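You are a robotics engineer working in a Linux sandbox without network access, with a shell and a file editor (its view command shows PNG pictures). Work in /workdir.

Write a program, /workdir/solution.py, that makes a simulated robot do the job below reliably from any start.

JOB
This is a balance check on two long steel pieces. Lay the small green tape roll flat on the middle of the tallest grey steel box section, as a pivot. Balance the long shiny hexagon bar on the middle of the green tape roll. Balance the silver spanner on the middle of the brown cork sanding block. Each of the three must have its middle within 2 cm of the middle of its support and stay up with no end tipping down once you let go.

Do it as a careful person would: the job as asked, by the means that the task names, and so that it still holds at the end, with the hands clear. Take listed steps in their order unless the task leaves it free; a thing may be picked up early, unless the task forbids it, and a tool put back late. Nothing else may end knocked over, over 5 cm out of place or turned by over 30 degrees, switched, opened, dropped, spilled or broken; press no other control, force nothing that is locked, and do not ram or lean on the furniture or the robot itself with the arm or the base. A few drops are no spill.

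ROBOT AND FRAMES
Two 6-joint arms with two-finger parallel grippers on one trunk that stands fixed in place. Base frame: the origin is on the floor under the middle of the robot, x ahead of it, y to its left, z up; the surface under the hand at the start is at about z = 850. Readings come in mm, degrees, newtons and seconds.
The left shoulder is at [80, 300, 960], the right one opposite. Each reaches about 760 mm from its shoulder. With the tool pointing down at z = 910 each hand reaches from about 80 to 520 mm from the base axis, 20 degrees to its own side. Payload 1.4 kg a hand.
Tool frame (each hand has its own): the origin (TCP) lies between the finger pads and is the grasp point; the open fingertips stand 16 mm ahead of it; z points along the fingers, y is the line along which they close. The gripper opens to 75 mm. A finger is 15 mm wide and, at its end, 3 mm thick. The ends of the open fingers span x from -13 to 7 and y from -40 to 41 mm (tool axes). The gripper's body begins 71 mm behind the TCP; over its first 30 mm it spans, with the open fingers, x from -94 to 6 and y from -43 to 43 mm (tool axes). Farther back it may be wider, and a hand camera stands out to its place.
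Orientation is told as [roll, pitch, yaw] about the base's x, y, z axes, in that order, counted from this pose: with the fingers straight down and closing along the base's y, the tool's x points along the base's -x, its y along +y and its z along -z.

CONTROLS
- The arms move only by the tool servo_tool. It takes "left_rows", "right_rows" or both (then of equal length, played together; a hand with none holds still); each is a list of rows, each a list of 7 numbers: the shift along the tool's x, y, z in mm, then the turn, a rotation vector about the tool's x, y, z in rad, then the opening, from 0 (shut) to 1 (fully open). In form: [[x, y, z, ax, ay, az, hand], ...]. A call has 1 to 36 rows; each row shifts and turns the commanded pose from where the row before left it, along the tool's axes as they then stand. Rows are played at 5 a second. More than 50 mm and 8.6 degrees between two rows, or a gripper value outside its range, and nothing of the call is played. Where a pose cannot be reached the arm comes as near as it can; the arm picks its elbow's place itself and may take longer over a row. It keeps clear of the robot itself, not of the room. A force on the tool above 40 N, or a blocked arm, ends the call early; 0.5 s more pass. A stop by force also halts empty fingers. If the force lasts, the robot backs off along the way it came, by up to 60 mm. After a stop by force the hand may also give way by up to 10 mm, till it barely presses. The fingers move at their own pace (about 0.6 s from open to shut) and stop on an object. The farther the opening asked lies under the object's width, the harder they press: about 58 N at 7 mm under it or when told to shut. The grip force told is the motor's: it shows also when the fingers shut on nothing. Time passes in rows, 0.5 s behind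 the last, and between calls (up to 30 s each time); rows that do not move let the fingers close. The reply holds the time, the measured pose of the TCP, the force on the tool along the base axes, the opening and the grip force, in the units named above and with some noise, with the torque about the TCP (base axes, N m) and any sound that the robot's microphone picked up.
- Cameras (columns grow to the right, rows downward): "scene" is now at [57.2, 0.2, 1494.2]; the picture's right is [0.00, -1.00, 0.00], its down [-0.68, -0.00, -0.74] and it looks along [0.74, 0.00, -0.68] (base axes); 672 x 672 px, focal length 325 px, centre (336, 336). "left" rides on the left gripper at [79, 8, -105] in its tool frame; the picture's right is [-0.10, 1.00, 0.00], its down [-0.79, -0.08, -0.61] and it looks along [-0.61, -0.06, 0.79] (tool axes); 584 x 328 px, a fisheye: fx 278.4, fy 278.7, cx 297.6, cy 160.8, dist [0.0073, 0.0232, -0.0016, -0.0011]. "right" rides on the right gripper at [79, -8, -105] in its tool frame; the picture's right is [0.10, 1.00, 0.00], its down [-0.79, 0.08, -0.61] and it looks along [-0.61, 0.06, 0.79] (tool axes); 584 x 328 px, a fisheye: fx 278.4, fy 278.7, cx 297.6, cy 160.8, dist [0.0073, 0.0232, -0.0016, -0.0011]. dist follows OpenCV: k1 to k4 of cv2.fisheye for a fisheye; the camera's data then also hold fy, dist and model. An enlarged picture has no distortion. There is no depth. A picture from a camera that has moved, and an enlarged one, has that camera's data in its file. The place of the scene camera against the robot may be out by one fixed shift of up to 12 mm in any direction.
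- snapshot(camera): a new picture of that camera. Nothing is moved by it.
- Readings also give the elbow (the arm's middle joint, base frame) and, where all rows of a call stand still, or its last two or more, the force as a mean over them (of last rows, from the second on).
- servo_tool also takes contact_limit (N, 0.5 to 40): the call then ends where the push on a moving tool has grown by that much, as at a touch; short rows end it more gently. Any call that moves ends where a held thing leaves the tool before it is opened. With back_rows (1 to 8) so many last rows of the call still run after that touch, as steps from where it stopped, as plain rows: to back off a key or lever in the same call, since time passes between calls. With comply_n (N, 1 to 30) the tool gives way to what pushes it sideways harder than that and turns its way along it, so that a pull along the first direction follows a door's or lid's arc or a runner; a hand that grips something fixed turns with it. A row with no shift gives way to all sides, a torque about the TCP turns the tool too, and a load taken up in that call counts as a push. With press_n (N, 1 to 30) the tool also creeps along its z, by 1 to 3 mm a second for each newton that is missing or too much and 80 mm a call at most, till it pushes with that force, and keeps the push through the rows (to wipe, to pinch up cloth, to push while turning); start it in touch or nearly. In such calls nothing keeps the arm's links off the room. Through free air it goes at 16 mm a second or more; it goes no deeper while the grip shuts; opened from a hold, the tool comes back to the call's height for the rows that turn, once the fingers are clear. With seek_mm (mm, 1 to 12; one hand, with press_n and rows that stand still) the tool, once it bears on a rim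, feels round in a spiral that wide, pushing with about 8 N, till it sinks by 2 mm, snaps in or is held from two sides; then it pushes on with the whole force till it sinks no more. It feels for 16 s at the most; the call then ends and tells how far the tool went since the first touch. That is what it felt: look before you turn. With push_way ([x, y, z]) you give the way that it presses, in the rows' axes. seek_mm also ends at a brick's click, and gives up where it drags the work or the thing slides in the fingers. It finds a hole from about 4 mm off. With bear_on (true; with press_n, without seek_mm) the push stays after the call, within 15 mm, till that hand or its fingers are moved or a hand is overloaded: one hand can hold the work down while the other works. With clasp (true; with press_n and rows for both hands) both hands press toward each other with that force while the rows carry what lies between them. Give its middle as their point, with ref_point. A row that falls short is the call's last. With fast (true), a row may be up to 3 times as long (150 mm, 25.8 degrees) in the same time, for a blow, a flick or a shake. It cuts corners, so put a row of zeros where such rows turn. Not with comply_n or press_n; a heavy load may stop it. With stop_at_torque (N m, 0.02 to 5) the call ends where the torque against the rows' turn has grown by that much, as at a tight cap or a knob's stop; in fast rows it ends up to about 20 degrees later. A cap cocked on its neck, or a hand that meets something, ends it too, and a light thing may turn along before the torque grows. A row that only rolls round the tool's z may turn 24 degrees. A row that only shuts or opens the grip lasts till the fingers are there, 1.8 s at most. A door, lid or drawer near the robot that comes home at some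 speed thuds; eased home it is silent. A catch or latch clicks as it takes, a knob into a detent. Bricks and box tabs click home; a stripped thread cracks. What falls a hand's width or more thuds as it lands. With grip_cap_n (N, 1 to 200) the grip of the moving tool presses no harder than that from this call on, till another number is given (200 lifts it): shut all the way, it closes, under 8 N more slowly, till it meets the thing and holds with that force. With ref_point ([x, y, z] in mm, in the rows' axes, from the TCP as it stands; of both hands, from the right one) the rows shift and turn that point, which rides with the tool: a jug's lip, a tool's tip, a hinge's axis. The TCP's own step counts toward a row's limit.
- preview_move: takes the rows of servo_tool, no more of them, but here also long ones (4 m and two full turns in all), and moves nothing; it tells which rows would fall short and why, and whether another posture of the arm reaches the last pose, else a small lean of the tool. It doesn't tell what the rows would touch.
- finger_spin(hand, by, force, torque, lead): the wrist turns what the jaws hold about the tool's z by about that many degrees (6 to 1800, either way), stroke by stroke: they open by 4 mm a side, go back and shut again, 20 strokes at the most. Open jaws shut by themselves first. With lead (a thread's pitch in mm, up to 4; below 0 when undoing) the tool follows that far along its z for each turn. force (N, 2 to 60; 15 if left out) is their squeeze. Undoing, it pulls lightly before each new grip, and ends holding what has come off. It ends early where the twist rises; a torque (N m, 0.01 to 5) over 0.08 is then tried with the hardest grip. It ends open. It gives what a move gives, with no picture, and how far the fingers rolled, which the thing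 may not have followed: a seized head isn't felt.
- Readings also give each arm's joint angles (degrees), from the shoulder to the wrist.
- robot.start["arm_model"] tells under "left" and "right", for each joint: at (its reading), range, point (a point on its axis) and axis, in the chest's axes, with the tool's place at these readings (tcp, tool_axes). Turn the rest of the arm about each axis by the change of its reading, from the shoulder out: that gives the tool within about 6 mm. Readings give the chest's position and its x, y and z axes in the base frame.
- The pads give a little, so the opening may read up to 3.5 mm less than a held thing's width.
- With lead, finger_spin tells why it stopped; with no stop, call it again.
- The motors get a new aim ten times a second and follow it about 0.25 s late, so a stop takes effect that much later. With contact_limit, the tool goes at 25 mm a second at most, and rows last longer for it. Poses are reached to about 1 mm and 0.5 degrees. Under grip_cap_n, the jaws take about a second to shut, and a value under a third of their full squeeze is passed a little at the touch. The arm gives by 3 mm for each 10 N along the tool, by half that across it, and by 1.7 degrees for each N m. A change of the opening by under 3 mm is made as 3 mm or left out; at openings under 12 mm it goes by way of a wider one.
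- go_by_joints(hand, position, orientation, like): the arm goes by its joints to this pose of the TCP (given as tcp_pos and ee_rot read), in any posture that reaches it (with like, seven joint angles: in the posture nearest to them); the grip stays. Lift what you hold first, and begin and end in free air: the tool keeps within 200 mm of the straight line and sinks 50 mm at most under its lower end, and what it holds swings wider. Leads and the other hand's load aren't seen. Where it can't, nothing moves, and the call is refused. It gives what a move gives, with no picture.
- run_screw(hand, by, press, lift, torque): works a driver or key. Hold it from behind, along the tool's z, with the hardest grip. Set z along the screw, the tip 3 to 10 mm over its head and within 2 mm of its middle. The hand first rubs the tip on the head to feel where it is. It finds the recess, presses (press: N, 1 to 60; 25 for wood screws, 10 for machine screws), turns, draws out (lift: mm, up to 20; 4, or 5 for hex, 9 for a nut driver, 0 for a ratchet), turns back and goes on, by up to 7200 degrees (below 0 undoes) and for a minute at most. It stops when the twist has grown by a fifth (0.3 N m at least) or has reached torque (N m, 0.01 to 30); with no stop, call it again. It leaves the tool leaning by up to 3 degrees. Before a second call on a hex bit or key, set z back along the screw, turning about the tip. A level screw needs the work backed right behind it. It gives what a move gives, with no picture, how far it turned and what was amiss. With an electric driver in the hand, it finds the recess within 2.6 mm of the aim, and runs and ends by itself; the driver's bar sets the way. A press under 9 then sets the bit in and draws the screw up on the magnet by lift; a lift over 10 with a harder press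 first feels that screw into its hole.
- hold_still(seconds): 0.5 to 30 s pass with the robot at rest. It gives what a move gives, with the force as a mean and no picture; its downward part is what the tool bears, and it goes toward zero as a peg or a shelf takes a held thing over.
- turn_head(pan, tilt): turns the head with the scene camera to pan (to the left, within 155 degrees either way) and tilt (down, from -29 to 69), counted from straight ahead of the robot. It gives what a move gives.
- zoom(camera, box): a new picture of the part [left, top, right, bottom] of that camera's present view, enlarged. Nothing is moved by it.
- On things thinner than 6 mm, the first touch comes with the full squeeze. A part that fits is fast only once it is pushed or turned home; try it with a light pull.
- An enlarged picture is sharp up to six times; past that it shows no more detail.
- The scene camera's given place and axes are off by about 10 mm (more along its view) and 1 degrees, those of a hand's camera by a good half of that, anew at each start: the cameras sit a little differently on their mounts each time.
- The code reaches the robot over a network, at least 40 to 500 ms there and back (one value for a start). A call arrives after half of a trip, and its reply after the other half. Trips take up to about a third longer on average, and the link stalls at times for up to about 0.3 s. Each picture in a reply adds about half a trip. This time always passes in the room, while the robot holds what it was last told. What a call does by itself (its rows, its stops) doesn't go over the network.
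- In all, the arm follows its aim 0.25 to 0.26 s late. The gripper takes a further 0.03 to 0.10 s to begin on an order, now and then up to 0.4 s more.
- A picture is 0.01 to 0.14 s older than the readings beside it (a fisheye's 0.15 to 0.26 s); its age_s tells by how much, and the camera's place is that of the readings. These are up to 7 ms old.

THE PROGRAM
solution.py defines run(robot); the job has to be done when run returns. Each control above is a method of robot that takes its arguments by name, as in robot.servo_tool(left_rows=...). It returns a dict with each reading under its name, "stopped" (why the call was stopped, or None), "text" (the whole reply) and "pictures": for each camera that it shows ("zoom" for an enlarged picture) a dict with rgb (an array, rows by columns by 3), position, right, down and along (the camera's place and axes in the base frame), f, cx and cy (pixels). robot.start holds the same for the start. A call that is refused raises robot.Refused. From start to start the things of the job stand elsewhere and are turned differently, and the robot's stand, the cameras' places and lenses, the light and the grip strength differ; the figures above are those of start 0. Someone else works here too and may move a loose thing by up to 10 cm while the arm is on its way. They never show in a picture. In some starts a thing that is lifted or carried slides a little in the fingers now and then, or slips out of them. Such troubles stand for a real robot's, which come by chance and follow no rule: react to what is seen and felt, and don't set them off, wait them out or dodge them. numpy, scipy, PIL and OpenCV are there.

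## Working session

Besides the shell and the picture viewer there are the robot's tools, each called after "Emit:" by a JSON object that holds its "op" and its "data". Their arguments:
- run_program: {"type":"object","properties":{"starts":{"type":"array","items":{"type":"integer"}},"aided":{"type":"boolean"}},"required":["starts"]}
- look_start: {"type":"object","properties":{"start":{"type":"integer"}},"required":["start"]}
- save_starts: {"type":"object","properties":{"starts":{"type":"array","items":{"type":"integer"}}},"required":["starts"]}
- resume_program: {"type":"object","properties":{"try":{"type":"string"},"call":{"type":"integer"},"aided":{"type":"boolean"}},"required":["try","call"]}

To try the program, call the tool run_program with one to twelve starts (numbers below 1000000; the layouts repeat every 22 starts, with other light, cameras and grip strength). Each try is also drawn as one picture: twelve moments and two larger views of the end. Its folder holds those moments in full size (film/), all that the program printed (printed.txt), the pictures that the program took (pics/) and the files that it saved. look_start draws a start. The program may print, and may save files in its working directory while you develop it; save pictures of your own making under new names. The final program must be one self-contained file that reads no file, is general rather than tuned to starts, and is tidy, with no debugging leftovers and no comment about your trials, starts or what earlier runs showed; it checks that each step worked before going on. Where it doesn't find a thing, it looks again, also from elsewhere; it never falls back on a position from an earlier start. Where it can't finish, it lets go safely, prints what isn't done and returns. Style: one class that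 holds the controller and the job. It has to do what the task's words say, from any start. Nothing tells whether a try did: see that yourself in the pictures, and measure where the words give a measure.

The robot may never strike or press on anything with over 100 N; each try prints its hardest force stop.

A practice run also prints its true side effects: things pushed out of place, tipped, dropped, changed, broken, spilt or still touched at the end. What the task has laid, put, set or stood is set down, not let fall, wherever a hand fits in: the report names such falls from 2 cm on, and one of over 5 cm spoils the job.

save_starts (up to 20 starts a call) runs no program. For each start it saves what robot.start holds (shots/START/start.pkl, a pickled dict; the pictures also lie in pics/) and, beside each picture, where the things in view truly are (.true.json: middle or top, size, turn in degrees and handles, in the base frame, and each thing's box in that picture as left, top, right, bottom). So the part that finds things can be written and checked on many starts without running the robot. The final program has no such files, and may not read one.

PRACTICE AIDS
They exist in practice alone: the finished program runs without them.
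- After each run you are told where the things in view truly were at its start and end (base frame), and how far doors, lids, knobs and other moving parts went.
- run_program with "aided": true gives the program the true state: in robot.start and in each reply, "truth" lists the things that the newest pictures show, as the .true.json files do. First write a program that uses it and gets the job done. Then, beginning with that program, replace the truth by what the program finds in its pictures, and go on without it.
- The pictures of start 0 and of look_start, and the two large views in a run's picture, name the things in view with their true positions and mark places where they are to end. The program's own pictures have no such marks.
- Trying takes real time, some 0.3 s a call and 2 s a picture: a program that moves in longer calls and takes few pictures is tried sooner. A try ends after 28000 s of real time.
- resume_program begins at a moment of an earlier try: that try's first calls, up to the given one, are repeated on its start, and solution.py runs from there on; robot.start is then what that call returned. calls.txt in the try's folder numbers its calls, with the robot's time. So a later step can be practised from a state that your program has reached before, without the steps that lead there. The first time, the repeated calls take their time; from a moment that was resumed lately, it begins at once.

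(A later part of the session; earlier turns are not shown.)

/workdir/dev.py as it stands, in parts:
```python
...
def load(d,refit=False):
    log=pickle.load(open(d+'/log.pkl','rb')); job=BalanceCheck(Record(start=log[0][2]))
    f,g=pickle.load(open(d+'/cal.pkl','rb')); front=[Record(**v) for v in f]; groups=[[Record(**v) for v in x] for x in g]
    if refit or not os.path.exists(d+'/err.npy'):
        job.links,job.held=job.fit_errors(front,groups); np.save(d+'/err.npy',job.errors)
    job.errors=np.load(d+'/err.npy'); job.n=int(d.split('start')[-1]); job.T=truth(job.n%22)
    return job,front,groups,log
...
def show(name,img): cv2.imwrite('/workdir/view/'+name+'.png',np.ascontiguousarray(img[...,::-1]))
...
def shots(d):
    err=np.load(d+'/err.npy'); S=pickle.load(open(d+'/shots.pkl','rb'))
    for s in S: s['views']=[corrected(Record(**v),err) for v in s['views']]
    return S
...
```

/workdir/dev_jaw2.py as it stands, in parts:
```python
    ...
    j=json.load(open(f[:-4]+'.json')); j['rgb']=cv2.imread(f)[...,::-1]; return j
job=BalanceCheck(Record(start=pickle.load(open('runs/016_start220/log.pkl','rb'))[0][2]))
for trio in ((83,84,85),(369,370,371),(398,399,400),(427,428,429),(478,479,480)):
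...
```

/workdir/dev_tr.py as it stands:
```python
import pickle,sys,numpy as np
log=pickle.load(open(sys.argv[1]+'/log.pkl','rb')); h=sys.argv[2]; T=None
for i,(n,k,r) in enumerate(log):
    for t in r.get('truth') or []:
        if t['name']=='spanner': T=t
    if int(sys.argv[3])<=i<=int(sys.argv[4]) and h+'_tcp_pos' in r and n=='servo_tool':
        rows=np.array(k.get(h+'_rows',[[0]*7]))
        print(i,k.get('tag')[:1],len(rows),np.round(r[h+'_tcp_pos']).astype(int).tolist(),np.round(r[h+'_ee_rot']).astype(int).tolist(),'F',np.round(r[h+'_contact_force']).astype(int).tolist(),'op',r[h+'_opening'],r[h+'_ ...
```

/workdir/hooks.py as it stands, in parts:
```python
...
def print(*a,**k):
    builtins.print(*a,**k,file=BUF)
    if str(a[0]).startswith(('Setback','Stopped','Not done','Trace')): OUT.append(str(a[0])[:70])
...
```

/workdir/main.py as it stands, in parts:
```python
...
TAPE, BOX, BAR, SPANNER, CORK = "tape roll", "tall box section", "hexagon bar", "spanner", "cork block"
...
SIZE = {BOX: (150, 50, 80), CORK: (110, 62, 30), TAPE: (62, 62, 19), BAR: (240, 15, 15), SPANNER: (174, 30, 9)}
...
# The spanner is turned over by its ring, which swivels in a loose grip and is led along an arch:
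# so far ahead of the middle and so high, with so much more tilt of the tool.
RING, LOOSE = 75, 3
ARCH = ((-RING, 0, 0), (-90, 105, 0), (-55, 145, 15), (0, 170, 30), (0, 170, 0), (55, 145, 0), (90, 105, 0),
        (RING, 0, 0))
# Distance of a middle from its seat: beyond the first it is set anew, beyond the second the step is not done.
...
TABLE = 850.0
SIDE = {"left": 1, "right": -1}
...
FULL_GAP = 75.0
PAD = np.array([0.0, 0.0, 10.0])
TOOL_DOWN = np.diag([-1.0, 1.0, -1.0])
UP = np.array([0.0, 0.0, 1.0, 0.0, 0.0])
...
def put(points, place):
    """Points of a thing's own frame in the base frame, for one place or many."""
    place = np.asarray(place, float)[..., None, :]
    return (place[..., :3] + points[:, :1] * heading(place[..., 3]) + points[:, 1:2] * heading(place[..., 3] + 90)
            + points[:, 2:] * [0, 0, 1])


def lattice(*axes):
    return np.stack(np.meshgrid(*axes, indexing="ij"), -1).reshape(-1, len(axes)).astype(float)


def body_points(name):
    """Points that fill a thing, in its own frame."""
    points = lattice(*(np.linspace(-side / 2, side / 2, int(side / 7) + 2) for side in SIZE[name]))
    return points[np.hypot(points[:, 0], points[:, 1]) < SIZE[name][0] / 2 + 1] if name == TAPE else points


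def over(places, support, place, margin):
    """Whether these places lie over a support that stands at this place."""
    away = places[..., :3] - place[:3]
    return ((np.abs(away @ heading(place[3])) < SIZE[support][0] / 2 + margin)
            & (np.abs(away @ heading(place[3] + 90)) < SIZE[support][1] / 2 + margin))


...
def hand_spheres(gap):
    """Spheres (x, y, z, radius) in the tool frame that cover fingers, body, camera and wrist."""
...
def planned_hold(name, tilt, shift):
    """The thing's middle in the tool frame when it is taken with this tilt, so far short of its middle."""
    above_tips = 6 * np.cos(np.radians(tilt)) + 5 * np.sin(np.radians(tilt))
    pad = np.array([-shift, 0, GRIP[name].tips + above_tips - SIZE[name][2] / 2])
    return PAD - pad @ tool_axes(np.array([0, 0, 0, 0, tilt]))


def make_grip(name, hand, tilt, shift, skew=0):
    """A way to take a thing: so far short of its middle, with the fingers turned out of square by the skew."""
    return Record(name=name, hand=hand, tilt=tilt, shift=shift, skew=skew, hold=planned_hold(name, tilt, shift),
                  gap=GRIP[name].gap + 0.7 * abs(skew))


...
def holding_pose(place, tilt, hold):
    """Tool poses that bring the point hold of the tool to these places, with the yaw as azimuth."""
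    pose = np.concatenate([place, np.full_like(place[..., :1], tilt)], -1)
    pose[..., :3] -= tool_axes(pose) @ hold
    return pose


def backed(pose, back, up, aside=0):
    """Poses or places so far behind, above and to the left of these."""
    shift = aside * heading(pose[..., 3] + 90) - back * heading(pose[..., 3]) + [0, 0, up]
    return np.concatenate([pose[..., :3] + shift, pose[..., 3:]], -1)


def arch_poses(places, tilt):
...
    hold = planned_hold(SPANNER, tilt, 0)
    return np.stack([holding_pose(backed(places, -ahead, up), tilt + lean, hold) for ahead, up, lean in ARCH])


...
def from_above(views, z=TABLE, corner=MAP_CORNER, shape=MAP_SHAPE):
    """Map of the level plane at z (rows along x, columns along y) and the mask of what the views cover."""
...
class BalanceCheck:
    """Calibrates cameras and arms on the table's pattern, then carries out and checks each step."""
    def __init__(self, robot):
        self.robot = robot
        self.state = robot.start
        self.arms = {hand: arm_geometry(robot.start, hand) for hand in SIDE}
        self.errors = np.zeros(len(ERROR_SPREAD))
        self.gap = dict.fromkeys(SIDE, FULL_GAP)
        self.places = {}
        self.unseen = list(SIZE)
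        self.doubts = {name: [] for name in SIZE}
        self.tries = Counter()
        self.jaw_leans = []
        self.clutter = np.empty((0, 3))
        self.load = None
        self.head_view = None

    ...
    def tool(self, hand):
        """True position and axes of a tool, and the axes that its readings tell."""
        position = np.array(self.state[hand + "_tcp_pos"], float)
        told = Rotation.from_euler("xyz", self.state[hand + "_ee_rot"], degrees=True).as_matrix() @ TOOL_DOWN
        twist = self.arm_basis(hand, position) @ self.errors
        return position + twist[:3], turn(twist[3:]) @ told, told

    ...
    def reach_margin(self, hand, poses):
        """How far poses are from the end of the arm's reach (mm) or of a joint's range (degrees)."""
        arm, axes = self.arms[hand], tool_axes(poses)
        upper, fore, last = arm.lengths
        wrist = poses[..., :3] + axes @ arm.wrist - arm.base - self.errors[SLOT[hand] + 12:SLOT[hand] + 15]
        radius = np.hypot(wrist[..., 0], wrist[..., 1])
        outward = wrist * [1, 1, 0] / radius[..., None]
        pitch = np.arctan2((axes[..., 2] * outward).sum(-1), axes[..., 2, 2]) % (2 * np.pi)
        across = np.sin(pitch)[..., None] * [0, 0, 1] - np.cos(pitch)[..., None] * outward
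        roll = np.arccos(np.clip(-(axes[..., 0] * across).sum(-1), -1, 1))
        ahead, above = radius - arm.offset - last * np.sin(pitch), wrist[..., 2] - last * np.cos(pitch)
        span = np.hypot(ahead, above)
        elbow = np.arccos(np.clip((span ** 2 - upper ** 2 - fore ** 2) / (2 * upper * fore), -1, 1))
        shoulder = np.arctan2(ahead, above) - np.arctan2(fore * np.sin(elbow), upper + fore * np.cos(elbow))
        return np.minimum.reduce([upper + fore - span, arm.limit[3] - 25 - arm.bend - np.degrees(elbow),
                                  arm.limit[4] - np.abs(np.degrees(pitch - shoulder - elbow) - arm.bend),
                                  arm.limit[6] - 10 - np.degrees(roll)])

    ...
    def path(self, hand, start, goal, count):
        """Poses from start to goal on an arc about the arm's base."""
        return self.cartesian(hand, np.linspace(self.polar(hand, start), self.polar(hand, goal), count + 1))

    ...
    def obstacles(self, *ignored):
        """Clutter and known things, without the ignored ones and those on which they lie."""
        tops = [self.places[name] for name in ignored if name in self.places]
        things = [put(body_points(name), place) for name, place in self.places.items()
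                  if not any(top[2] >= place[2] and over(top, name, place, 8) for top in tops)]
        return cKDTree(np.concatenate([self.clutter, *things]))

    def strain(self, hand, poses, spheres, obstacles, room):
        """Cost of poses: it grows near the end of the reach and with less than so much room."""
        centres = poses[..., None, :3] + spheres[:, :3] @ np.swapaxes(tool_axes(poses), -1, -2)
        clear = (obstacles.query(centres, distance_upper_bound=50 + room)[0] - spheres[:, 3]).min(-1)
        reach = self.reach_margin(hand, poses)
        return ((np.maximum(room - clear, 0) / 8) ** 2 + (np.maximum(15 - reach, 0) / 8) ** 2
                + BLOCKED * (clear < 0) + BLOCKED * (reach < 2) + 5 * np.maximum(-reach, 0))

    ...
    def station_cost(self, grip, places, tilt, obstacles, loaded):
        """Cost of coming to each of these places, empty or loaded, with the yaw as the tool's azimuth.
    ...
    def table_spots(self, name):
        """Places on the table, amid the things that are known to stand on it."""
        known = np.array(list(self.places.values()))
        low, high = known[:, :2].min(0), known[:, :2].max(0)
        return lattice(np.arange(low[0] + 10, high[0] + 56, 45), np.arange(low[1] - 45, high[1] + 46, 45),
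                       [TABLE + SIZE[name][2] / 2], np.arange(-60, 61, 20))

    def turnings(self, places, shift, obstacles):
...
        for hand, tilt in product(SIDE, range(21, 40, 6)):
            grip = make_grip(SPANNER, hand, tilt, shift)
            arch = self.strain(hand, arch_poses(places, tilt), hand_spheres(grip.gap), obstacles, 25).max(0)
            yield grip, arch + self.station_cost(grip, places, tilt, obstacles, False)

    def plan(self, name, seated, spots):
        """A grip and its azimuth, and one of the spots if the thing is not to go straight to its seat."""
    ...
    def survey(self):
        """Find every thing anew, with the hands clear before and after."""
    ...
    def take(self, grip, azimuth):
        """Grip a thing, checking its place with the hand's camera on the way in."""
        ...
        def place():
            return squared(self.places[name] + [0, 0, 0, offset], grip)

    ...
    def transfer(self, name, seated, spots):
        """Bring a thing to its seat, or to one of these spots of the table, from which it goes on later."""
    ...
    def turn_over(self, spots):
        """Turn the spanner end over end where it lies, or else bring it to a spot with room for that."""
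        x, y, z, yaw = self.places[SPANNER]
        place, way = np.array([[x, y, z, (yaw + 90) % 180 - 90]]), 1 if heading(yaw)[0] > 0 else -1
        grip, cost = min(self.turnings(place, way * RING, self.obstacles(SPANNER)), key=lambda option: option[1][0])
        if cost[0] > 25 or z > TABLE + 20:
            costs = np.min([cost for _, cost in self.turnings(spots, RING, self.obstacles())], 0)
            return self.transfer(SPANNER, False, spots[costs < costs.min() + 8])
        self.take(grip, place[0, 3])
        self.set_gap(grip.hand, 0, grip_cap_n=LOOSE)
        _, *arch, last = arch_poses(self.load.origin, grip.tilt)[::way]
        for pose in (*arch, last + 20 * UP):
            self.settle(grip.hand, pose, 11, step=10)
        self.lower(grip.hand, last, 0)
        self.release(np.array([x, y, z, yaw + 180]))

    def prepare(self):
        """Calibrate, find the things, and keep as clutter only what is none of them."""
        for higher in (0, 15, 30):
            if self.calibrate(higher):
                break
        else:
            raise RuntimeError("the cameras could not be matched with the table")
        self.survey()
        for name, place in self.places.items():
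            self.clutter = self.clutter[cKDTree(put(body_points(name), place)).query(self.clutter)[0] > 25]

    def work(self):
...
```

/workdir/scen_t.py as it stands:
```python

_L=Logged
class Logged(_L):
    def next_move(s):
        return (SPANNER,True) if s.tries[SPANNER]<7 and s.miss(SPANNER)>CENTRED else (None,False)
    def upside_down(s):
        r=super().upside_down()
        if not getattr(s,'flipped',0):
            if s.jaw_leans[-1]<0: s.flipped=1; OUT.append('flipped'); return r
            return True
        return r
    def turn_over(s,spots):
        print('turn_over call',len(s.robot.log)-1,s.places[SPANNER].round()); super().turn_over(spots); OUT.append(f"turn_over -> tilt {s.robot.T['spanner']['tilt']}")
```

```bash
cd /workdir && python - <<'E'
s=open('main.py').read()
def rep(a,b):
    global s
    assert s.count(a)==1,(a,s.count(a)); s=s.replace(a,b)
rep("""PAD = np.array([0.0, 0.0, 10.0])
""","""PAD, CAMERA = np.array([0.0, 0.0, 10.0]), np.array([79.0, 0.0, -105.0])
""")
rep('''"""How far poses are from the end of the arm's reach (mm) or of a joint's range (degrees)."""''','''"""How far poses are from the end of the reach or the arm's own base (mm), or a joint's stop (degrees)."""''')
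rep("""        return np.minimum.reduce([upper + fore - span, arm.limit[3] - 25 - arm.bend - np.degrees(elbow),
""","""        inward = np.linalg.norm(poses[..., :3] + axes @ CAMERA - arm.base + [0, 0, 20], axis=-1) - 98
        return np.minimum.reduce([upper + fore - span, inward, arm.limit[3] - 25 - arm.bend - np.degrees(elbow),
""")
open('main.py','w').write(s)
E
sed -i 's/s.tries\[SPANNER\]<7/s.tries[SPANNER]<6/' scen_t.py; cat main.py hooks.py scen_t.py > solution.py; python -c "import solution"
```

```text
(no output)
```

Emit:
{"op": "run_program", "data": {"starts": [319,321], "aided": true}}

```text
start 319: the program ran to its end; ended at 414 s after 270 calls; force stops 0; side effects: none; picture: runs/024_start319/film.png
truly, at the start (base frame, mm): insulating tape middle [425.0, -41.0, 859.0], turned -47.0 degrees; tall box section middle [550.0, -137.0, 890.0], turned 124.0 degrees; spanner middle [366.0, 274.0, 854.0], turned 0.0 degrees; sanding block middle [546.0, 446.0, 865.0], turned -82.0 degrees; hexagon bar middle [463.0, 164.0, 858.0], turned 0.0 degrees; square tube middle [600.0, -310.0, 870.0], turned -90.0 degrees; black tube clamp pad middle [646.0, 250.0, 951.0], slid to 0.0 (shut -10.0, open 48.0); black tube clamp head middle [644.0, 250.0, 995.0], turned to 0.0 degrees (shut -170.0, open 170.0); yellow arm clamp pad middle [649.0, -150.0, 912.0], slid to 0.0 (shut -20.0, open 48.0); locking bolt head middle [700.0, -450.0, 882.0], turned to 0.0 degrees (shut 0.0, open 360.0); black tube clamp screw middle [639.0, 250.0, 1127.0], turned to 0.0 degrees (shut -900.0, open 4320.0); yellow arm clamp screw middle [643.0, -150.0, 1097.0], turned to 0.0 degrees (shut -1800.0, open 4320.0); yellow arm clamp arm middle [724.0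, -150.0, 969.0], slid to -0.0 (shut -88.0, open 64.0); angle stop middle [713.0, -450.0, 937.0], turned 0.0 degrees; scale stop middle [700.0, 550.0, 862.0], turned -90.0 degrees; wide box section middle [700.0, 50.0, 870.0], turned -90.0 degrees
truly, at the end (base frame, mm): insulating tape middle [425.0, -41.0, 859.0], turned -47.0 degrees; tall box section middle [550.0, -137.0, 890.0], turned 124.0 degrees; spanner middle [546.0, 448.0, 882.0], turned 15.0 degrees; sanding block middle [546.0, 446.0, 865.0], turned -82.0 degrees; hexagon bar middle [463.0, 164.0, 858.0], turned 0.0 degrees
truly, parts that move: black tube clamp pad slides from -10 (shut) to 48 (open) mm: 0 at the start, 0 to 0 on the way, 0 at the end; black tube clamp head turns from -170 (shut) to 170 (open) degrees: 0 at the start, 0 to 0 on the way, 0 at the end; yellow arm clamp pad slides from -20 (shut) to 48 (open) mm: 0 at the start, 0 to 0 on the way, 0 at the end; locking bolt head turns from 0 (shut) to 360 (open) degrees: 0 at the start, 0 to 0 on the way, -0 at the end; black tube clamp screw turns from -900 (shut) to 4320 (open) degrees: 0 at the start, 0 to 0 on the way, 0 at the end; yellow arm clamp screw turns from -1800 (shut) to 4320 (open) degrees: 0 at the start, 0 to 0 on the way, 0 at the end; yellow arm clamp arm slides from -88 (shut) to 64 (open) mm: -0 at the start, -0 to -0 on the way, -0 at the end; black tube clamp arm slides from -106 (shut) to 64 (open) mm: 0 at the start, 0 to 0 on the way, 0 at the end
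['turn_over -> tilt 1', 'turn_over -> tilt 179', 'flipped', 'turn_over -> tilt 1', 'Not done: the tape roll was not seen to lie on the middle of the tall ', 'Not done: the hexagon bar was not seen to lie on the middle of the tap'] 6 [176.4, 211.5, 0.9]

start 321: the program ran to its end; ended at 325 s after 218 calls; force stops 0; side effects: spanner tipped; spanner on the floor; picture: runs/024_start321/film.png
truly, at the start (base frame, mm): insulating tape middle [448.0, -300.0, 859.0], turned 109.0 degrees; tall box section middle [566.0, -322.0, 890.0], turned 72.0 degrees; spanner middle [487.0, 226.0, 854.0], turned 0.0 degrees; sanding block middle [474.0, 338.0, 865.0], turned -112.0 degrees; hexagon bar middle [466.0, 36.0, 858.0], turned 0.0 degrees; black tube clamp pad middle [696.0, 350.0, 951.0], slid to 0.0 (shut -10.0, open 48.0); black tube clamp head middle [694.0, 350.0, 995.0], turned to 0.0 degrees (shut -170.0, open 170.0); black tube clamp screw middle [689.0, 350.0, 1127.0], turned to 0.0 degrees (shut -900.0, open 4320.0); wide box section middle [750.0, 150.0, 870.0], turned -90.0 degrees; black tube clamp arm middle [823.0, 350.0, 1000.0], slid to 0.0 (shut -106.0, open 64.0)
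truly, at the end (base frame, mm): insulating tape middle [448.0, -300.0, 859.0], turned 109.0 degrees; tall box section middle [566.0, -322.0, 890.0], turned 72.0 degrees; spanner middle [257.0, 230.0, 4.0], turned -94.0 degrees; sanding block middle [474.0, 338.0, 865.0], turned -112.0 degrees; hexagon bar middle [466.0, 36.0, 858.0], turned 0.0 degrees
truly, parts that move: black tube clamp pad slides from -10 (shut) to 48 (open) mm: 0 at the start, 0 to 0 on the way, 0 at the end; black tube clamp head turns from -170 (shut) to 170 (open) degrees: 0 at the start, 0 to 0 on the way, 0 at the end; black tube clamp screw turns from -900 (shut) to 4320 (open) degrees: 0 at the start, 0 to 0 on the way, 0 at the end; black tube clamp arm slides from -106 (shut) to 64 (open) mm: 0 at the start, 0 to 0 on the way, 0 at the end; yellow arm clamp screw turns from -1800 (shut) to 4320 (open) degrees: 0 at the start, 0 to 0 on the way, 0 at the end; yellow arm clamp pad slides from -20 (shut) to 48 (open) mm: 0 at the start, 0 to 0 on the way, 0 at the end; yellow arm clamp arm slides from -88 (shut) to 64 (open) mm: -0 at the start, -0 to -0 on the way, -0 at the end; locking bolt head turns from 0 (shut) to 360 (open) degrees: 0 at the start, 0 to 0 on the way, 0 at the end
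['Setback: the spanner is no longer where it was.', 'turn_over -> tilt 179', 'flipped', 'Setback: the spanner left the fingers.', 'find span False None', 'find span False None', 'find span True [429.0, -535.0, 850.0]', 'Setback: no way was found to move the spanner.', 'find span False [429.0, -535.0, 850.0]', 'find span False [429.0, -535.0, 850.0]', 'find span True [430.0, -536.0, 850.0]', 'Setback: no way was found to move the spanner.', 'find span False [430.0, -536.0, 850.0]', 'find span False [430.0, -536.0, 850.0]'] 22 [142.2, 338.2, 680.4]
```

```bash
cd /workdir && grep -v "  find" runs/024_start319/out.txt | grep -n "turn_over\|upside"; grep -v "  find" runs/024_start321/out.txt | head -20; python dev_tr.py runs/024_start321 left 108 175 | grep -v "op 40\|op 39"
```

```text
2:upside False [0.49] 1
3:turn_over call 76 [354. 276. 854.   0.]
9:upside False [0.49 0.5 ] 1
10:turn_over call 125 [451.  41. 854. -38.]
15:upside True [ 0.49  0.5  -0.43] 179
16:turn_over call 174 [448.  41. 854. 141.]
21:upside False [ 0.49  0.5  -0.43  0.49] 1
held [452, 377, 298, 355, 242, 135, 367, 438, 186, 276, 98, 290, 283, 123, 201, 214, 2239, 2483]
upside False [0.53] 1
turn_over call 76 [490. 228. 854.   0.]
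   confirm span True 0.71 shift [0.5 0.6] err [-0.5  0.5] call 81
   confirm span False 0.00 shift [0. 0.] err [56.1 72. ] call 84
Setback: the spanner is no longer where it was.
upside False [0.53 0.58] 1
turn_over call 91 [432. 156. 854.   1.]
   confirm span True 0.76 shift [1.  1.2] err [-0.6  0.6] call 96
   confirm span True 0.78 shift [0.5 0. ] err [-0.1  0.6] call 99
   lower True [ 1.3 -0.  -1.5 -0.2  0.1] n 8 Fz [2.4, 4.0, 5.2, 8.4]
   lower False [ 0.  -0.8  0.3 -0.2  0. ] n 4 Fz [0.0, -0.4, 0.0, 0.2]
upside True [ 0.53  0.58 -0.51] 179
turn_over call 135 [426. 158. 854. 180.]
   confirm span True 0.85 shift [0.8 0.6] err [2.5 0.5] call 140
   confirm span True 0.89 shift [0.8 0. ] err [3.3 0.5] call 143
   lower True [-0.4 -0.1 -1.2 -0.3  0.1] n 8 Fz [1.8, 2.3, 4.3, 4.2]
Setback: the spanner left the fingers.
upside True [ 0.53  0.58 -0.51 -0.2 ] 179
turn_over call 180 [ 689. -304.  854.   83.]
109  4 [351, 158, 863] [1, -25, 1] F [-1, 0, 6] op 17.9 53.1 | ([430.0, 155.0, 854.0], 1.0, 1, [848.0, 859.0]) 
110  4 [352, 157, 863] [1, -25, 0] F [-1, 0, 8] op 18.5 6.5 | ([430.0, 154.0, 854.0], 1.0, 1, [848.0, 859.0]) 
111  11 [331, 160, 950] [2, -23, 0] F [-1, 3, -4] op 18.6 4.5 | ([396.0, 158.0, 899.0], 1.0, 33, [848.0, 950.0]) 
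112  3 [335, 159, 971] [1, -25, 1] F [0, 0, -3] op 18.6 5.2 | ([394.0, 155.0, 910.0], 1.0, 42, [849.0, 971.0]) 
113  5 [369, 158, 1010] [1, -39, 1] F [4, -4, 2] op 18.6 4.9 | ([400.0, 154.0, 931.0], 1.0, 67, [850.0, 1013.0]) 
114  6 [419, 155, 1029] [2, -55, 0] F [-1, -2, 0] op 18.6 4.6 | ([450.0, 151.0, 953.0], 1.0, 68, [871.0, 1035.0]) 
115  8 [429, 162, 1034] [1, -26, 0] F [-6, 2, -6] op 18.6 4.4 | ([419.0, 158.0, 948.0], 178.0, 97, [861.0, 1034.0]) 
116  6 [481, 159, 1016] [0, -25, 1] F [-7, 3, -3] op 18.6 4.7 | ([455.0, 155.0, 933.0], -180.0, 109, [849.0, 1016.0]) 
117  6 [516, 158, 968] [0, -24, 1] F [-10, 2, -4] op 18.6 5.0 | ([455.0, 153.0, 909.0], -179.0, 139, [849.0, 970.0]) 
118  9 [500, 160, 873] [1, -23, 0] F [7, -3, 0] op 18.6 4.6 | ([421.0, 158.0, 859.0], -180.0, 176, [848.0, 871.0]) 
119 l 2 [499, 159, 870] [1, -24, 1] F [8, -2, 0] op 18.6 5.0 | ([420.0, 157.0, 858.0], -180.0, 177, [848.0, 867.0]) 
120 l 1 [499, 158, 866] [1, -24, 1] F [5, 0, 0] op 18.6 4.4 | ([420.0, 156.0, 856.0], -180.0, 178, [848.0, 864.0]) 
121 l 1 [499, 158, 865] [1, -24, 1] F [4, -1, 0] op 18.6 4.2 | ([420.0, 156.0, 855.0], -180.0, 178, [848.0, 863.0]) 
122 l 1 [499, 157, 864] [1, -24, 1] F [4, 0, 0] op 18.6 5.4 | ([420.0, 156.0, 855.0], -180.0, 178, [848.0, 862.0]) 
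123  1 [499, 158, 864] [1, -24, 1] F [5, -1, -1] op 18.6 4.6 | ([420.0, 156.0, 855.0], -180.0, 179, [848.0, 862.0]) 
124  4 [499, 157, 864] [1, -24, 1] F [4, 0, 0] op 19.6 0.1 | ([420.0, 156.0, 854.0], -180.0, 179, [848.0, 859.0]) 
125  4 [499, 158, 864] [1, -24, 1] F [2, 0, 0] op 23.7 0.0 | ([420.0, 156.0, 854.0], -180.0, 179, [848.0, 859.0]) 
126  4 [499, 158, 864] [1, -24, 1] F [3, 0, -1] op 26.6 0.1 | ([420.0, 156.0, 854.0], -180.0, 179, [848.0, 859.0]) 
127  3 [500, 158, 871] [1, -24, 1] F [-5, 2, -3] op 26.6 0.0 | ([420.0, 156.0, 854.0], -180.0, 179, [848.0, 859.0]) 
154  4 [492, 159, 863] [1, -25, 0] F [-4, 0, 5] op 17.9 53.4 | ([420.0, 155.0, 854.0], 180.0, 179, [848.0, 859.0]) 
155  4 [493, 159, 863] [1, -25, 0] F [-4, 2, 5] op 18.5 6.5 | ([420.0, 156.0, 854.0], 180.0, 179, [848.0, 859.0]) 
156  11 [506, 157, 955] [1, -24, 0] F [-7, 2, -3] op 18.6 5.2 | ([446.0, 154.0, 902.0], 179.0, 145, [848.0, 956.0]) 
157  2 [508, 158, 968] [1, -24, 0] F [-6, 0, -3] op 18.6 5.0 | ([453.0, 155.0, 908.0], 179.0, 140, [849.0, 968.0]) 
158  6 [480, 159, 1005] [1, -24, 0] F [9, -4, 3] op 18.6 4.8 | ([447.0, 157.0, 928.0], -180.0, 119, [850.0, 1006.0]) 
159  7 [418, 158, 1033] [1, -25, 0] F [5, -2, 3] op 18.6 4.9 | ([388.0, 154.0, 955.0], -180.0, 117, [875.0, 1034.0]) 
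160  8 [409, 158, 1030] [2, -54, -1] F [5, -2, 3] op 18.6 4.7 | ([418.0, 157.0, 952.0], 20.0, 88, [864.0, 1039.0]) 
161  6 [376, 159, 1017] [0, -44, 1] F [0, 1, 1] op 18.8 5.1 | ([380.0, 157.0, 937.0], 148.0, 92, [850.0, 1024.0]) 
162  2 [367, 158, 1014] [0, -42, 1] F [1, 0, 4] op 18.9 6.5 | ([375.0, 157.0, 937.0], 41.0, 89, [850.0, 1024.0]) 
163  6 [315, 158, 958] [2, -21, -2] F [1, 0, 0] op 7.0 0.1 | ([259.0, 227.0, 10.0], -98.0, 171, [1.0, 18.0]) stopped in row 6 (left hand): the held t
```

```bash
cd /workdir && python - <<'E'
s=open('main.py').read()
def rep(a,b):
    global s
    assert s.count(a)==1,(a,s.count(a)); s=s.replace(a,b)
rep("RING, LOOSE = 75, 3","RING, LOOSE = 75, 2")
rep("""ARCH = ((-RING, 0, 0), (-90, 105, 0), (-55, 145, 15), (0, 170, 30), (0, 170, 0), (55, 145, 0), (90, 105, 0),
        (RING, 0, 0))""","""ARCH = ((-RING, 0, 0), (-85, 100, 25), (-45, 140, 48), (0, 175, 48), (0, 175, 0), (45, 140, 0), (85, 100, 0),
        (RING, 0, 0))""")
open('main.py','w').write(s)
from dev import *
job=BalanceCheck(Record(start=pickle.load(open('runs/016_start220/log.pkl','rb'))[0][2]))
for t in (12,15,18,21,27,33,39):
    R=np.arange(200,700,10); P=lattice(60+R,[300],[854.5],[0])
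    m=job.reach_margin('left',arch_poses(P,t)); ok=R[m.min(0)>8]
    g=make_grip(SPANNER,'left',t,75); c=job.station_cost(g,P,t,cKDTree(np.zeros((1,3))),False)
    print(t,ok[:1],ok[-1:],R[c<3][:1],m[:,R==ok[0]-10].T.round() if len(ok) else '')
E
```

```text
12 [] [] [340] 
15 [] [] [350] 
18 [] [] [360] 
21 [] [] [370] 
27 [] [] [390] 
33 [] [] [400] 
39 [] [] [410] 
```

```bash
cd /workdir && python - <<'E'
from dev import *
job=BalanceCheck(Record(start=pickle.load(open('runs/016_start220/log.pkl','rb'))[0][2]))
print(job.arms['left'].limit,job.arms['left'].bend)
for t in (15,21,27):
    R=np.arange(340,480,20); P=lattice(60+R,[300],[854.5],[0])
    m=job.reach_margin('left',arch_poses(P,t)); print(t); print(np.c_[R,m.T.round()].astype(int))
# feasible tilts by radius at heights
for h in (100,140,175):
    print(h,[(R,[int(x) for x in (lambda T:(T.min(),T.max()) if len(T) else ())(np.arange(-20,100)[job.reach_margin('left',lattice([60+R],[300],[860+h],[0],np.arange(-20,100)))>6])]) for R in range(260,600,40)])
E
```

```text
[173. 118.   0. 175.  88. 178. 118.] 13.764792693401347
15
[[340  19  12   2  15  11  17  22  45]
 [360  23  14   4  17  10  15  19  42]
 [380  28  17   6  20   8  12  14  39]
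 [400  33  20   9  23   5   7   7  36]
 [420  38  24  12  26   1  -1 -10  31]
 [440  43  27  15  30  -7 -13 -28  20]
 [460  48  31  19  34 -13 -30 -45   1]]
21
[[340  13   7  -4   8  19  26  32  50]
 [360  17   9  -2  10  19  24  30  52]
 [380  21  11   0  13  17  22  27  50]
 [400  26  14   2  16  16  20  23  47]
 [420  31  17   5  19  13  16  15  44]
 [440  36  20   9  23  10  10  -3  40]
 [460  41  24  12  27   5  -6 -20  27]]
27
[[340   7   1 -10   2  27  34  41  42]
 [360  11   3  -8   4  27  33  40  47]
 [380  15   5  -6   7  26  32  38  53]
 [400  19   7  -4  10  25  30  35  58]
 [420  24  10  -1  13  24  28  32  55]
 [440  29  14   2  16  22  25  23  52]
 [460  34  17   6  20  19  19   5  48]]
100 [(260, [-11, 47]), (300, [-8, 51]), (340, [-4, 57]), (380, [0, 64]), (420, [5, 72]), (460, [11, 83]), (500, [18, 96]), (540, [27, 99]), (580, [35, 99])]
140 [(260, [-1, 56]), (300, [1, 60]), (340, [4, 65]), (380, [7, 70]), (420, [11, 78]), (460, [16, 89]), (500, [23, 99]), (540, [32, 99]), (580, [40, 99])]
175 [(260, [7, 65]), (300, [8, 68]), (340, [10, 72]), (380, [13, 77]), (420, [17, 84]), (460, [21, 96]), (500, [28, 99]), (540, [36, 99]), (580, [44, 99])]
```

```bash
cd /workdir && python - <<'E'
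s=open('main.py').read()
def rep(a,b):
    global s
    assert s.count(a)==1,(a,s.count(a)); s=s.replace(a,b)
rep("""# so far ahead of the middle and so high, with so much more tilt of the tool.""","""# so far ahead of the middle, so high, with this tilt of the tool. The change of tilt at the top swings it over.""")
rep("""ARCH = ((-RING, 0, 0), (-85, 100, 25), (-45, 140, 48), (0, 175, 48), (0, 175, 0), (45, 140, 0), (85, 100, 0),
        (RING, 0, 0))""","""ARCH = ((-RING, 0, 24), (-85, 100, 45), (-45, 140, 63), (0, 175, 70), (0, 175, 22), (45, 140, 22), (85, 100, 27),
        (RING, 0, 24))""")
rep('''def arch_poses(places, tilt):
    """Tool poses that lead the ring over a spanner at these places, from the near end to the far one."""
    hold = planned_hold(SPANNER, tilt, 0)
    return np.stack([holding_pose(backed(places, -ahead, up), tilt + lean, hold) for ahead, up, lean in ARCH])
''','''def arch_poses(places):
    """Tool poses that lead the ring over a spanner at these places, from the near end to the far one."""
    hold = planned_hold(SPANNER, ARCH[0][2], 0)
    return np.stack([holding_pose(backed(places, -ahead, up), tilt, hold) for ahead, up, tilt in ARCH])
''')
rep('''    def turnings(self, places, shift, obstacles):
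        """Grips on the spanner's ring, each with the cost of turning it over at each of these places."""
        for hand, tilt in product(SIDE, range(21, 40, 6)):
            grip = make_grip(SPANNER, hand, tilt, shift, force=LOOSE)
'''.replace(", force=LOOSE","")+'''            arch = self.strain(hand, arch_poses(places, tilt), hand_spheres(grip.gap), obstacles, 25).max(0)
            yield grip, arch + self.station_cost(grip, places, tilt, obstacles, False)
''','''    def turning_cost(self, grip, places, obstacles):
        """Cost of turning the spanner over at each of these places, with a grip on its ring."""
        arch = self.strain(grip.hand, arch_poses(places), hand_spheres(grip.gap), obstacles, 25).max(0)
        return arch + self.station_cost(grip, places, grip.tilt, obstacles, False)
''')
rep('''        grip, cost = min(self.turnings(place, way * RING, self.obstacles(SPANNER)), key=lambda option: option[1][0])
        if cost[0] > 25 or z > TABLE + 20:
            costs = np.min([cost for _, cost in self.turnings(spots, RING, self.obstacles())], 0)
            return self.transfer(SPANNER, False, spots[costs < costs.min() + 8])
        self.take(grip, place[0, 3])
''','''        grips = [make_grip(SPANNER, hand, ARCH[0][2], way * RING) for hand in SIDE]
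        costs = [self.turning_cost(grip, place, self.obstacles(SPANNER))[0] for grip in grips]
        if min(costs) > 25 or z > TABLE + 20:
            costs = np.min([self.turning_cost(grip, spots, self.obstacles()) for grip in grips], 0)
            return self.transfer(SPANNER, False, spots[costs < costs.min() + 4])
        grip = grips[np.argmin(costs)]
        self.take(grip, place[0, 3])
''')
rep("arch_poses(self.load.origin, grip.tilt)[::way]","arch_poses(self.load.origin)[::way]")
open('main.py','w').write(s)
E
cat > dev_turn.py <<'E'
from dev import *
seen=set()
for d in sorted(glob.glob('runs/01[6-9]_*')+glob.glob('runs/013_*')+glob.glob('runs/01[45]_*'))[::-1]:
    n=int(d.split('start')[-1])%22
    if n in seen or not os.path.exists(d+'/clutter.npy'): continue
    try: log=pickle.load(open(d+'/log.pkl','rb')); S=pickle.load(open(d+'/shots.pkl','rb'))
    except Exception: continue
    job=BalanceCheck(Record(start=log[0][2])); job.errors=np.load(d+'/err.npy'); job.clutter=np.load(d+'/clutter.npy')
    P=[s['places'] for s in S if len(s['places'])==5]
    if not P: continue
    seen.add(n); job.places=dict(P[-1]); job.places[SPANNER]=P[0][SPANNER]
    spots=job.table_spots(SPANNER); out=[]
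    for way in (1,-1):
        grips=[make_grip(SPANNER,h,24,way*RING) for h in SIDE]
        here=min(job.turning_cost(g,job.places[SPANNER][None],job.obstacles(SPANNER))[0] for g in grips)
        costs=np.min([job.turning_cost(g,spots,job.obstacles()) for g in grips],0); good=spots[costs<costs.min()+4]
        try: g,az,spot=job.plan(SPANNER,False,good); r=(g.hand,spot.round().astype(int).tolist())
        except RuntimeError: r=None
        out.append((round(here),round(costs.min(),1),len(good),r))
    print(n,out)
E
OMP_NUM_THREADS=1 python dev_turn.py; cat main.py hooks.py scen_t.py > solution.py
```

```text
13 [(0, np.float64(1.3), 2, None), (0, np.float64(0.9), 4, None)]
17 [(571, np.float64(0.3), 8, ('left', [404, 51, 854, -40])), (929, np.float64(0.3), 11, ('left', [404, 51, 854, -40]))]
14 [(275, np.float64(3.1), 3, None), (277, np.float64(2.8), 1, None)]
8 [(1177, np.float64(286.6), 3, None), (2167, np.float64(342.0), 2, None)]
16 [(2, np.float64(0.1), 51, ('left', [402, 42, 854, -40])), (2, np.float64(0.1), 53, ('left', [402, 42, 854, -40]))]
10 [(1007, np.float64(0.2), 18, ('left', [479, 200, 854, 0])), (1819, np.float64(0.2), 17, ('left', [479, 200, 854, 20]))]
3 [(121, np.float64(0.1), 41, ('right', [425, -165, 854, 20])), (120, np.float64(0.1), 43, ('right', [425, -300, 854, 0]))]
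21 [(0, np.float64(4.0), 2, None), (0, np.float64(4.9), 2, None)]
6 [(411, np.float64(3.4), 3, None), (631, np.float64(3.0), 4, ('right', [432, -83, 854, 60]))]
1 [(560, np.float64(179.5), 1, None), (928, np.float64(214.0), 2, None)]
20 [(0, np.float64(0.2), 9, ('left', [439, 125, 854, -20])), (0, np.float64(0.2), 8, ('left', [439, 125, 854, -20]))]
12 [(2, np.float64(0.1), 36, ('left', [404, 24, 854, -40])), (1, np.float64(0.1), 34, ('left', [404, 24, 854, -40]))]
9 [(187, np.float64(159.6), 3, None), (188, np.float64(224.4), 1, None)]
7 [(279, np.float64(145.9), 2, ('right', [523, -255, 854, -20])), (382, np.float64(147.6), 2, ('right', [523, -255, 854, 0]))]
4 [(687, np.float64(253.1), 5, None), (1180, np.float64(257.4), 3, None)]
0 [(1008, np.float64(428.1), 2, ('left', [574, 296, 854, 20])), (1868, np.float64(677.3), 4, ('left', [574, 296, 854, 40]))]
11 [(486, np.float64(0.1), 80, ('left', [452, 138, 854, -20])), (183, np.float64(0.0), 87, ('left', [407, 183, 854, -20]))]
5 [(4, np.float64(0.0), 50, ('left', [426, 168, 854, -20])), (2, np.float64(0.0), 50, ('left', [426, 168, 854, -20]))]
2 [(333, np.float64(0.1), 46, ('left', [390, 41, 854, -40])), (103, np.float64(0.1), 47, ('left', [390, 176, 854, -20]))]
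19 [(282, np.float64(212.0), 4, ('left', [546, 286, 854, 0])), (398, np.float64(215.8), 2, ('left', [546, 286, 854, 20]))]
18 [(1, np.float64(0.2), 29, ('left', [424, 165, 854, -20])), (0, np.float64(0.1), 29, ('left', [424, 165, 854, -20]))]
```

```bash
cd /workdir && cat > dev_edge.py <<'E'
from dev import *
seen={}
for d in sorted(glob.glob('runs/01[3-9]_*'))[::-1]:
    n=int(d.split('start')[-1])%22
    if n in seen or not os.path.exists(d+'/shots.pkl'): continue
    try: S=pickle.load(open(d+'/shots.pkl','rb'))
    except Exception: continue
    s=S[0]; V=[Record(**dict(v,open=v['open'].astype(np.float32))) for v in s['views']]
    pic,_=from_above(V,corner=np.array([200.,-150]),shape=(400,300))
    T=s['true']
    seen[n]=cv2.resize(pic[::-1,::-1],(110,400)); 
    for x in range(200,600,50): cv2.putText(seen[n],str(x),(0,600-x),0,.35,(255,255,0))
    cv2.putText(seen[n],f"L{n} {min(t[0] for t in T.values()):.0f}",(30,12),0,.4,(0,255,255))
ims=[seen[k] for k in sorted(seen)]; ims+=[0*ims[0]]*(22-len(ims))
show('a',np.vstack([np.hstack(ims[:11]),np.hstack(ims[11:])]))
E
OMP_NUM_THREADS=1 python dev_edge.py
```

```text
(no output)
```

View /workdir/view/a.png

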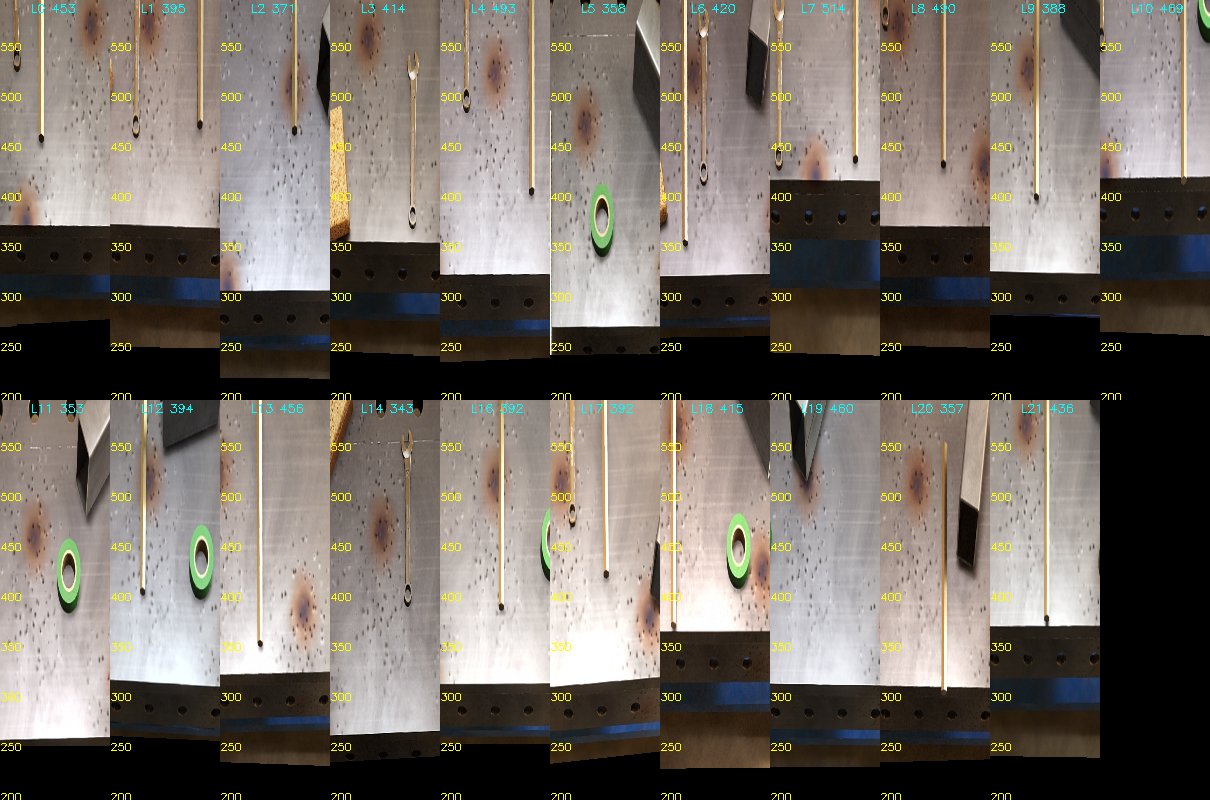

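```bash
cd /workdir && python - <<'E'
s=open('main.py').read()
def rep(a,b):
    global s
    assert s.count(a)==1,(a,s.count(a)); s=s.replace(a,b)
rep("""# so far ahead of the middle, so high, with this tilt of the tool. The change of tilt at the top swings it over.""","""# so far ahead of the middle, so high, with so much more tilt. The change of tilt at the top swings it over.""")
rep("""ARCH = ((-RING, 0, 24), (-85, 100, 45), (-45, 140, 63), (0, 175, 70), (0, 175, 22), (45, 140, 22), (85, 100, 27),
        (RING, 0, 24))""","""ARCH = ((-RING, 0, 0), (-85, 100, 21), (-45, 140, 39), (0, 175, 46), (0, 175, -2), (45, 140, -1), (85, 100, 4),
        (RING, 0, 0))""")
rep("def arch_poses(places):","def arch_poses(places, tilt):")
rep("""    hold = planned_hold(SPANNER, ARCH[0][2], 0)
    return np.stack([holding_pose(backed(places, -ahead, up), tilt, hold) for ahead, up, tilt in ARCH])""","""    hold = planned_hold(SPANNER, tilt, 0)
    return np.stack([holding_pose(backed(places, -ahead, up), tilt + more, hold) for ahead, up, more in ARCH])""")
rep("arch_poses(places), hand","arch_poses(places, grip.tilt), hand")
rep("grips = [make_grip(SPANNER, hand, ARCH[0][2], way * RING) for hand in SIDE]","grips = [make_grip(SPANNER, hand, tilt, way * RING) for hand, tilt in product(SIDE, range(24, 43, 6))]")
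rep("arch_poses(self.load.origin)[::way]","arch_poses(self.load.origin, grip.tilt)[::way]")
rep('''        """Places on the table, amid the things that are known to stand on it."""
        known = np.array(list(self.places.values()))
        low, high = known[:, :2].min(0), known[:, :2].max(0)
        return lattice(np.arange(low[0] + 10, high[0] + 56, 45), np.arange(low[1] - 45, high[1] + 46, 45),
''','''        """Places that are sure to be on the table, as they lie amid those where the things were first seen."""
        known = np.concatenate([put(body_points(other), place) for other, place in self.first_places.items()])
        (front, right, _), (back, left, _) = known.min(0), known.max(0)
        return lattice(np.arange(front + 25 + 0.35 * SIZE[name][0], back, 40), np.arange(right, left, 45),
''')
rep("""        self.places = {}
""","""        self.places = {}
        self.first_places = {}
""")
rep("""        self.survey()
        for name, place in self.places.items():
""","""        self.survey()
        self.first_places = dict(self.places)
        for name, place in self.places.items():
""")
rep("spots[costs < costs.min() + 4]","spots[costs < max(costs.min(), 10) + 5]")
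open('main.py','w').write(s)
t=open('dev_turn.py').read()
t=t.replace("seen.add(n);","seen.add(n); job.first_places=P[0];").replace("make_grip(SPANNER,h,24,way*RING) for h in SIDE","make_grip(SPANNER,h,t,way*RING) for h in SIDE for t in range(24,43,6)").replace("costs<costs.min()+4","costs<max(costs.min(),10)+5").replace("round(costs.min(),1)","round(costs.min())")
open('dev_turn.py','w').write(t)
E
OMP_NUM_THREADS=1 python dev_turn.py; cat main.py hooks.py scen_t.py > solution.py; cat dev_mc2.py | head -50
```

```text
13 [(0, 0, 168, ('left', [479, 144, 854, -20])), (0, 0, 162, ('left', [479, 144, 854, -20]))]
17 [(2, 0, 126, ('left', [416, -3, 854, -40])), (2, 0, 127, ('left', [416, -3, 854, -40]))]
14 [(1, 0, 145, ('right', [399, 13, 854, 40])), (0, 0, 136, ('right', [399, -302, 854, 0]))]
8 [(481, 0, 89, ('left', [517, 85, 854, -20])), (855, 0, 84, ('left', [517, 85, 854, -20]))]
16 [(2, 0, 248, ('left', [391, 11, 854, -40])), (2, 0, 239, ('left', [391, 11, 854, -40]))]
10 [(361, 0, 101, ('left', [501, 79, 854, -20])), (606, 0, 96, ('left', [501, 79, 854, -20]))]
3 [(1, 0, 149, ('right', [440, 33, 854, 40])), (0, 0, 151, ('right', [520, -147, 854, 20]))]
21 [(0, 0, 96, ('left', [463, -7, 854, -40])), (0, 0, 95, ('left', [463, -7, 854, -40]))]
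6 [(1, 0, 69, ('right', [559, -279, 854, 0])), (1, 0, 64, ('right', [559, -279, 854, 0]))]
1 [(1, 0, 80, ('left', [451, -1, 854, -40])), (1, 0, 75, ('left', [451, -1, 854, -40]))]
20 [(0, 0, 170, ('left', [390, 34, 854, -40])), (0, 0, 170, ('left', [390, 34, 854, -40]))]
12 [(2, 0, 166, ('left', [513, 126, 854, -20])), (1, 0, 167, ('left', [513, 126, 854, -20]))]
9 [(2, 0, 77, ('left', [445, -28, 854, -40])), (3, 0, 72, ('left', [445, -28, 854, -40]))]
7 [(0, 0, 72, ('left', [512, 194, 854, 0])), (0, 0, 71, ('left', [512, 194, 854, 0]))]
4 [(151, 0, 118, ('left', [490, 157, 854, -20])), (151, 0, 115, ('left', [490, 157, 854, -20]))]
0 [(323, 0, 103, ('left', [550, 270, 854, 0])), (526, 0, 95, ('left', [550, 270, 854, 0]))]
11 [(486, 0, 309, ('left', [471, 152, 854, -20])), (183, 0, 307, ('left', [471, 152, 854, -20]))]
5 [(4, 0, 352, ('left', [364, 48, 854, -40])), (2, 0, 354, ('left', [364, 48, 854, -40]))]
2 [(333, 0, 179, ('left', [419, 4, 854, -40])), (103, 0, 181, ('left', [379, 184, 854, -20]))]
19 [(0, 0, 67, ('left', [557, 280, 854, 0])), (0, 0, 64, ('left', [557, 280, 854, 0]))]
18 [(1, 0, 159, ('left', [518, 137, 854, -20])), (0, 0, 161, ('left', [518, 137, 854, -20]))]
from dev_mc import *
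L=layouts(); F=[f for p in (0,1) for f in pickle.load(open(f'mc{p}.pkl','rb'))[0]]
job,P=setup(L[1]); job.places=P; P[TAPE]=job.seats(TAPE)[0]*[1,1,1,0]; P[BAR]=P[BAR]+[20,-98,0,23]; F.append((1,BAR,BAR,dict(P)))
for lay,mover,n,P in F:
    job,_=setup(L[lay]); job.places=P; t=time.process_time()
    try: g,az,spot=job.plan(n,True); r=f"{g.hand} t{g.tilt} s{g.shift} skew{g.skew} {'via' if spot is not None else ''}"
    except RuntimeError:
        a=min(job.best_take(g,job.obstacles(n))[0] for g,_ in job.grips(n)); b=min(job.best_station(g,job.seats(n),job.obstacles(n,SUPPORT[n]))[0] for g,_ in job.grips(n))
        r=f"NONE take {a:.0f} seat {b:.0f} radius {min(job.polar(h,P[mover])[1] for h in SIDE):.0f} near {job.obstacles(mover).query(put(body_points(mover),P[mover]))[0].min():.0f}"
    print(lay,mover[:4],n[:4],P[mover].round(),r,round(time.process_time()-t,1))
```

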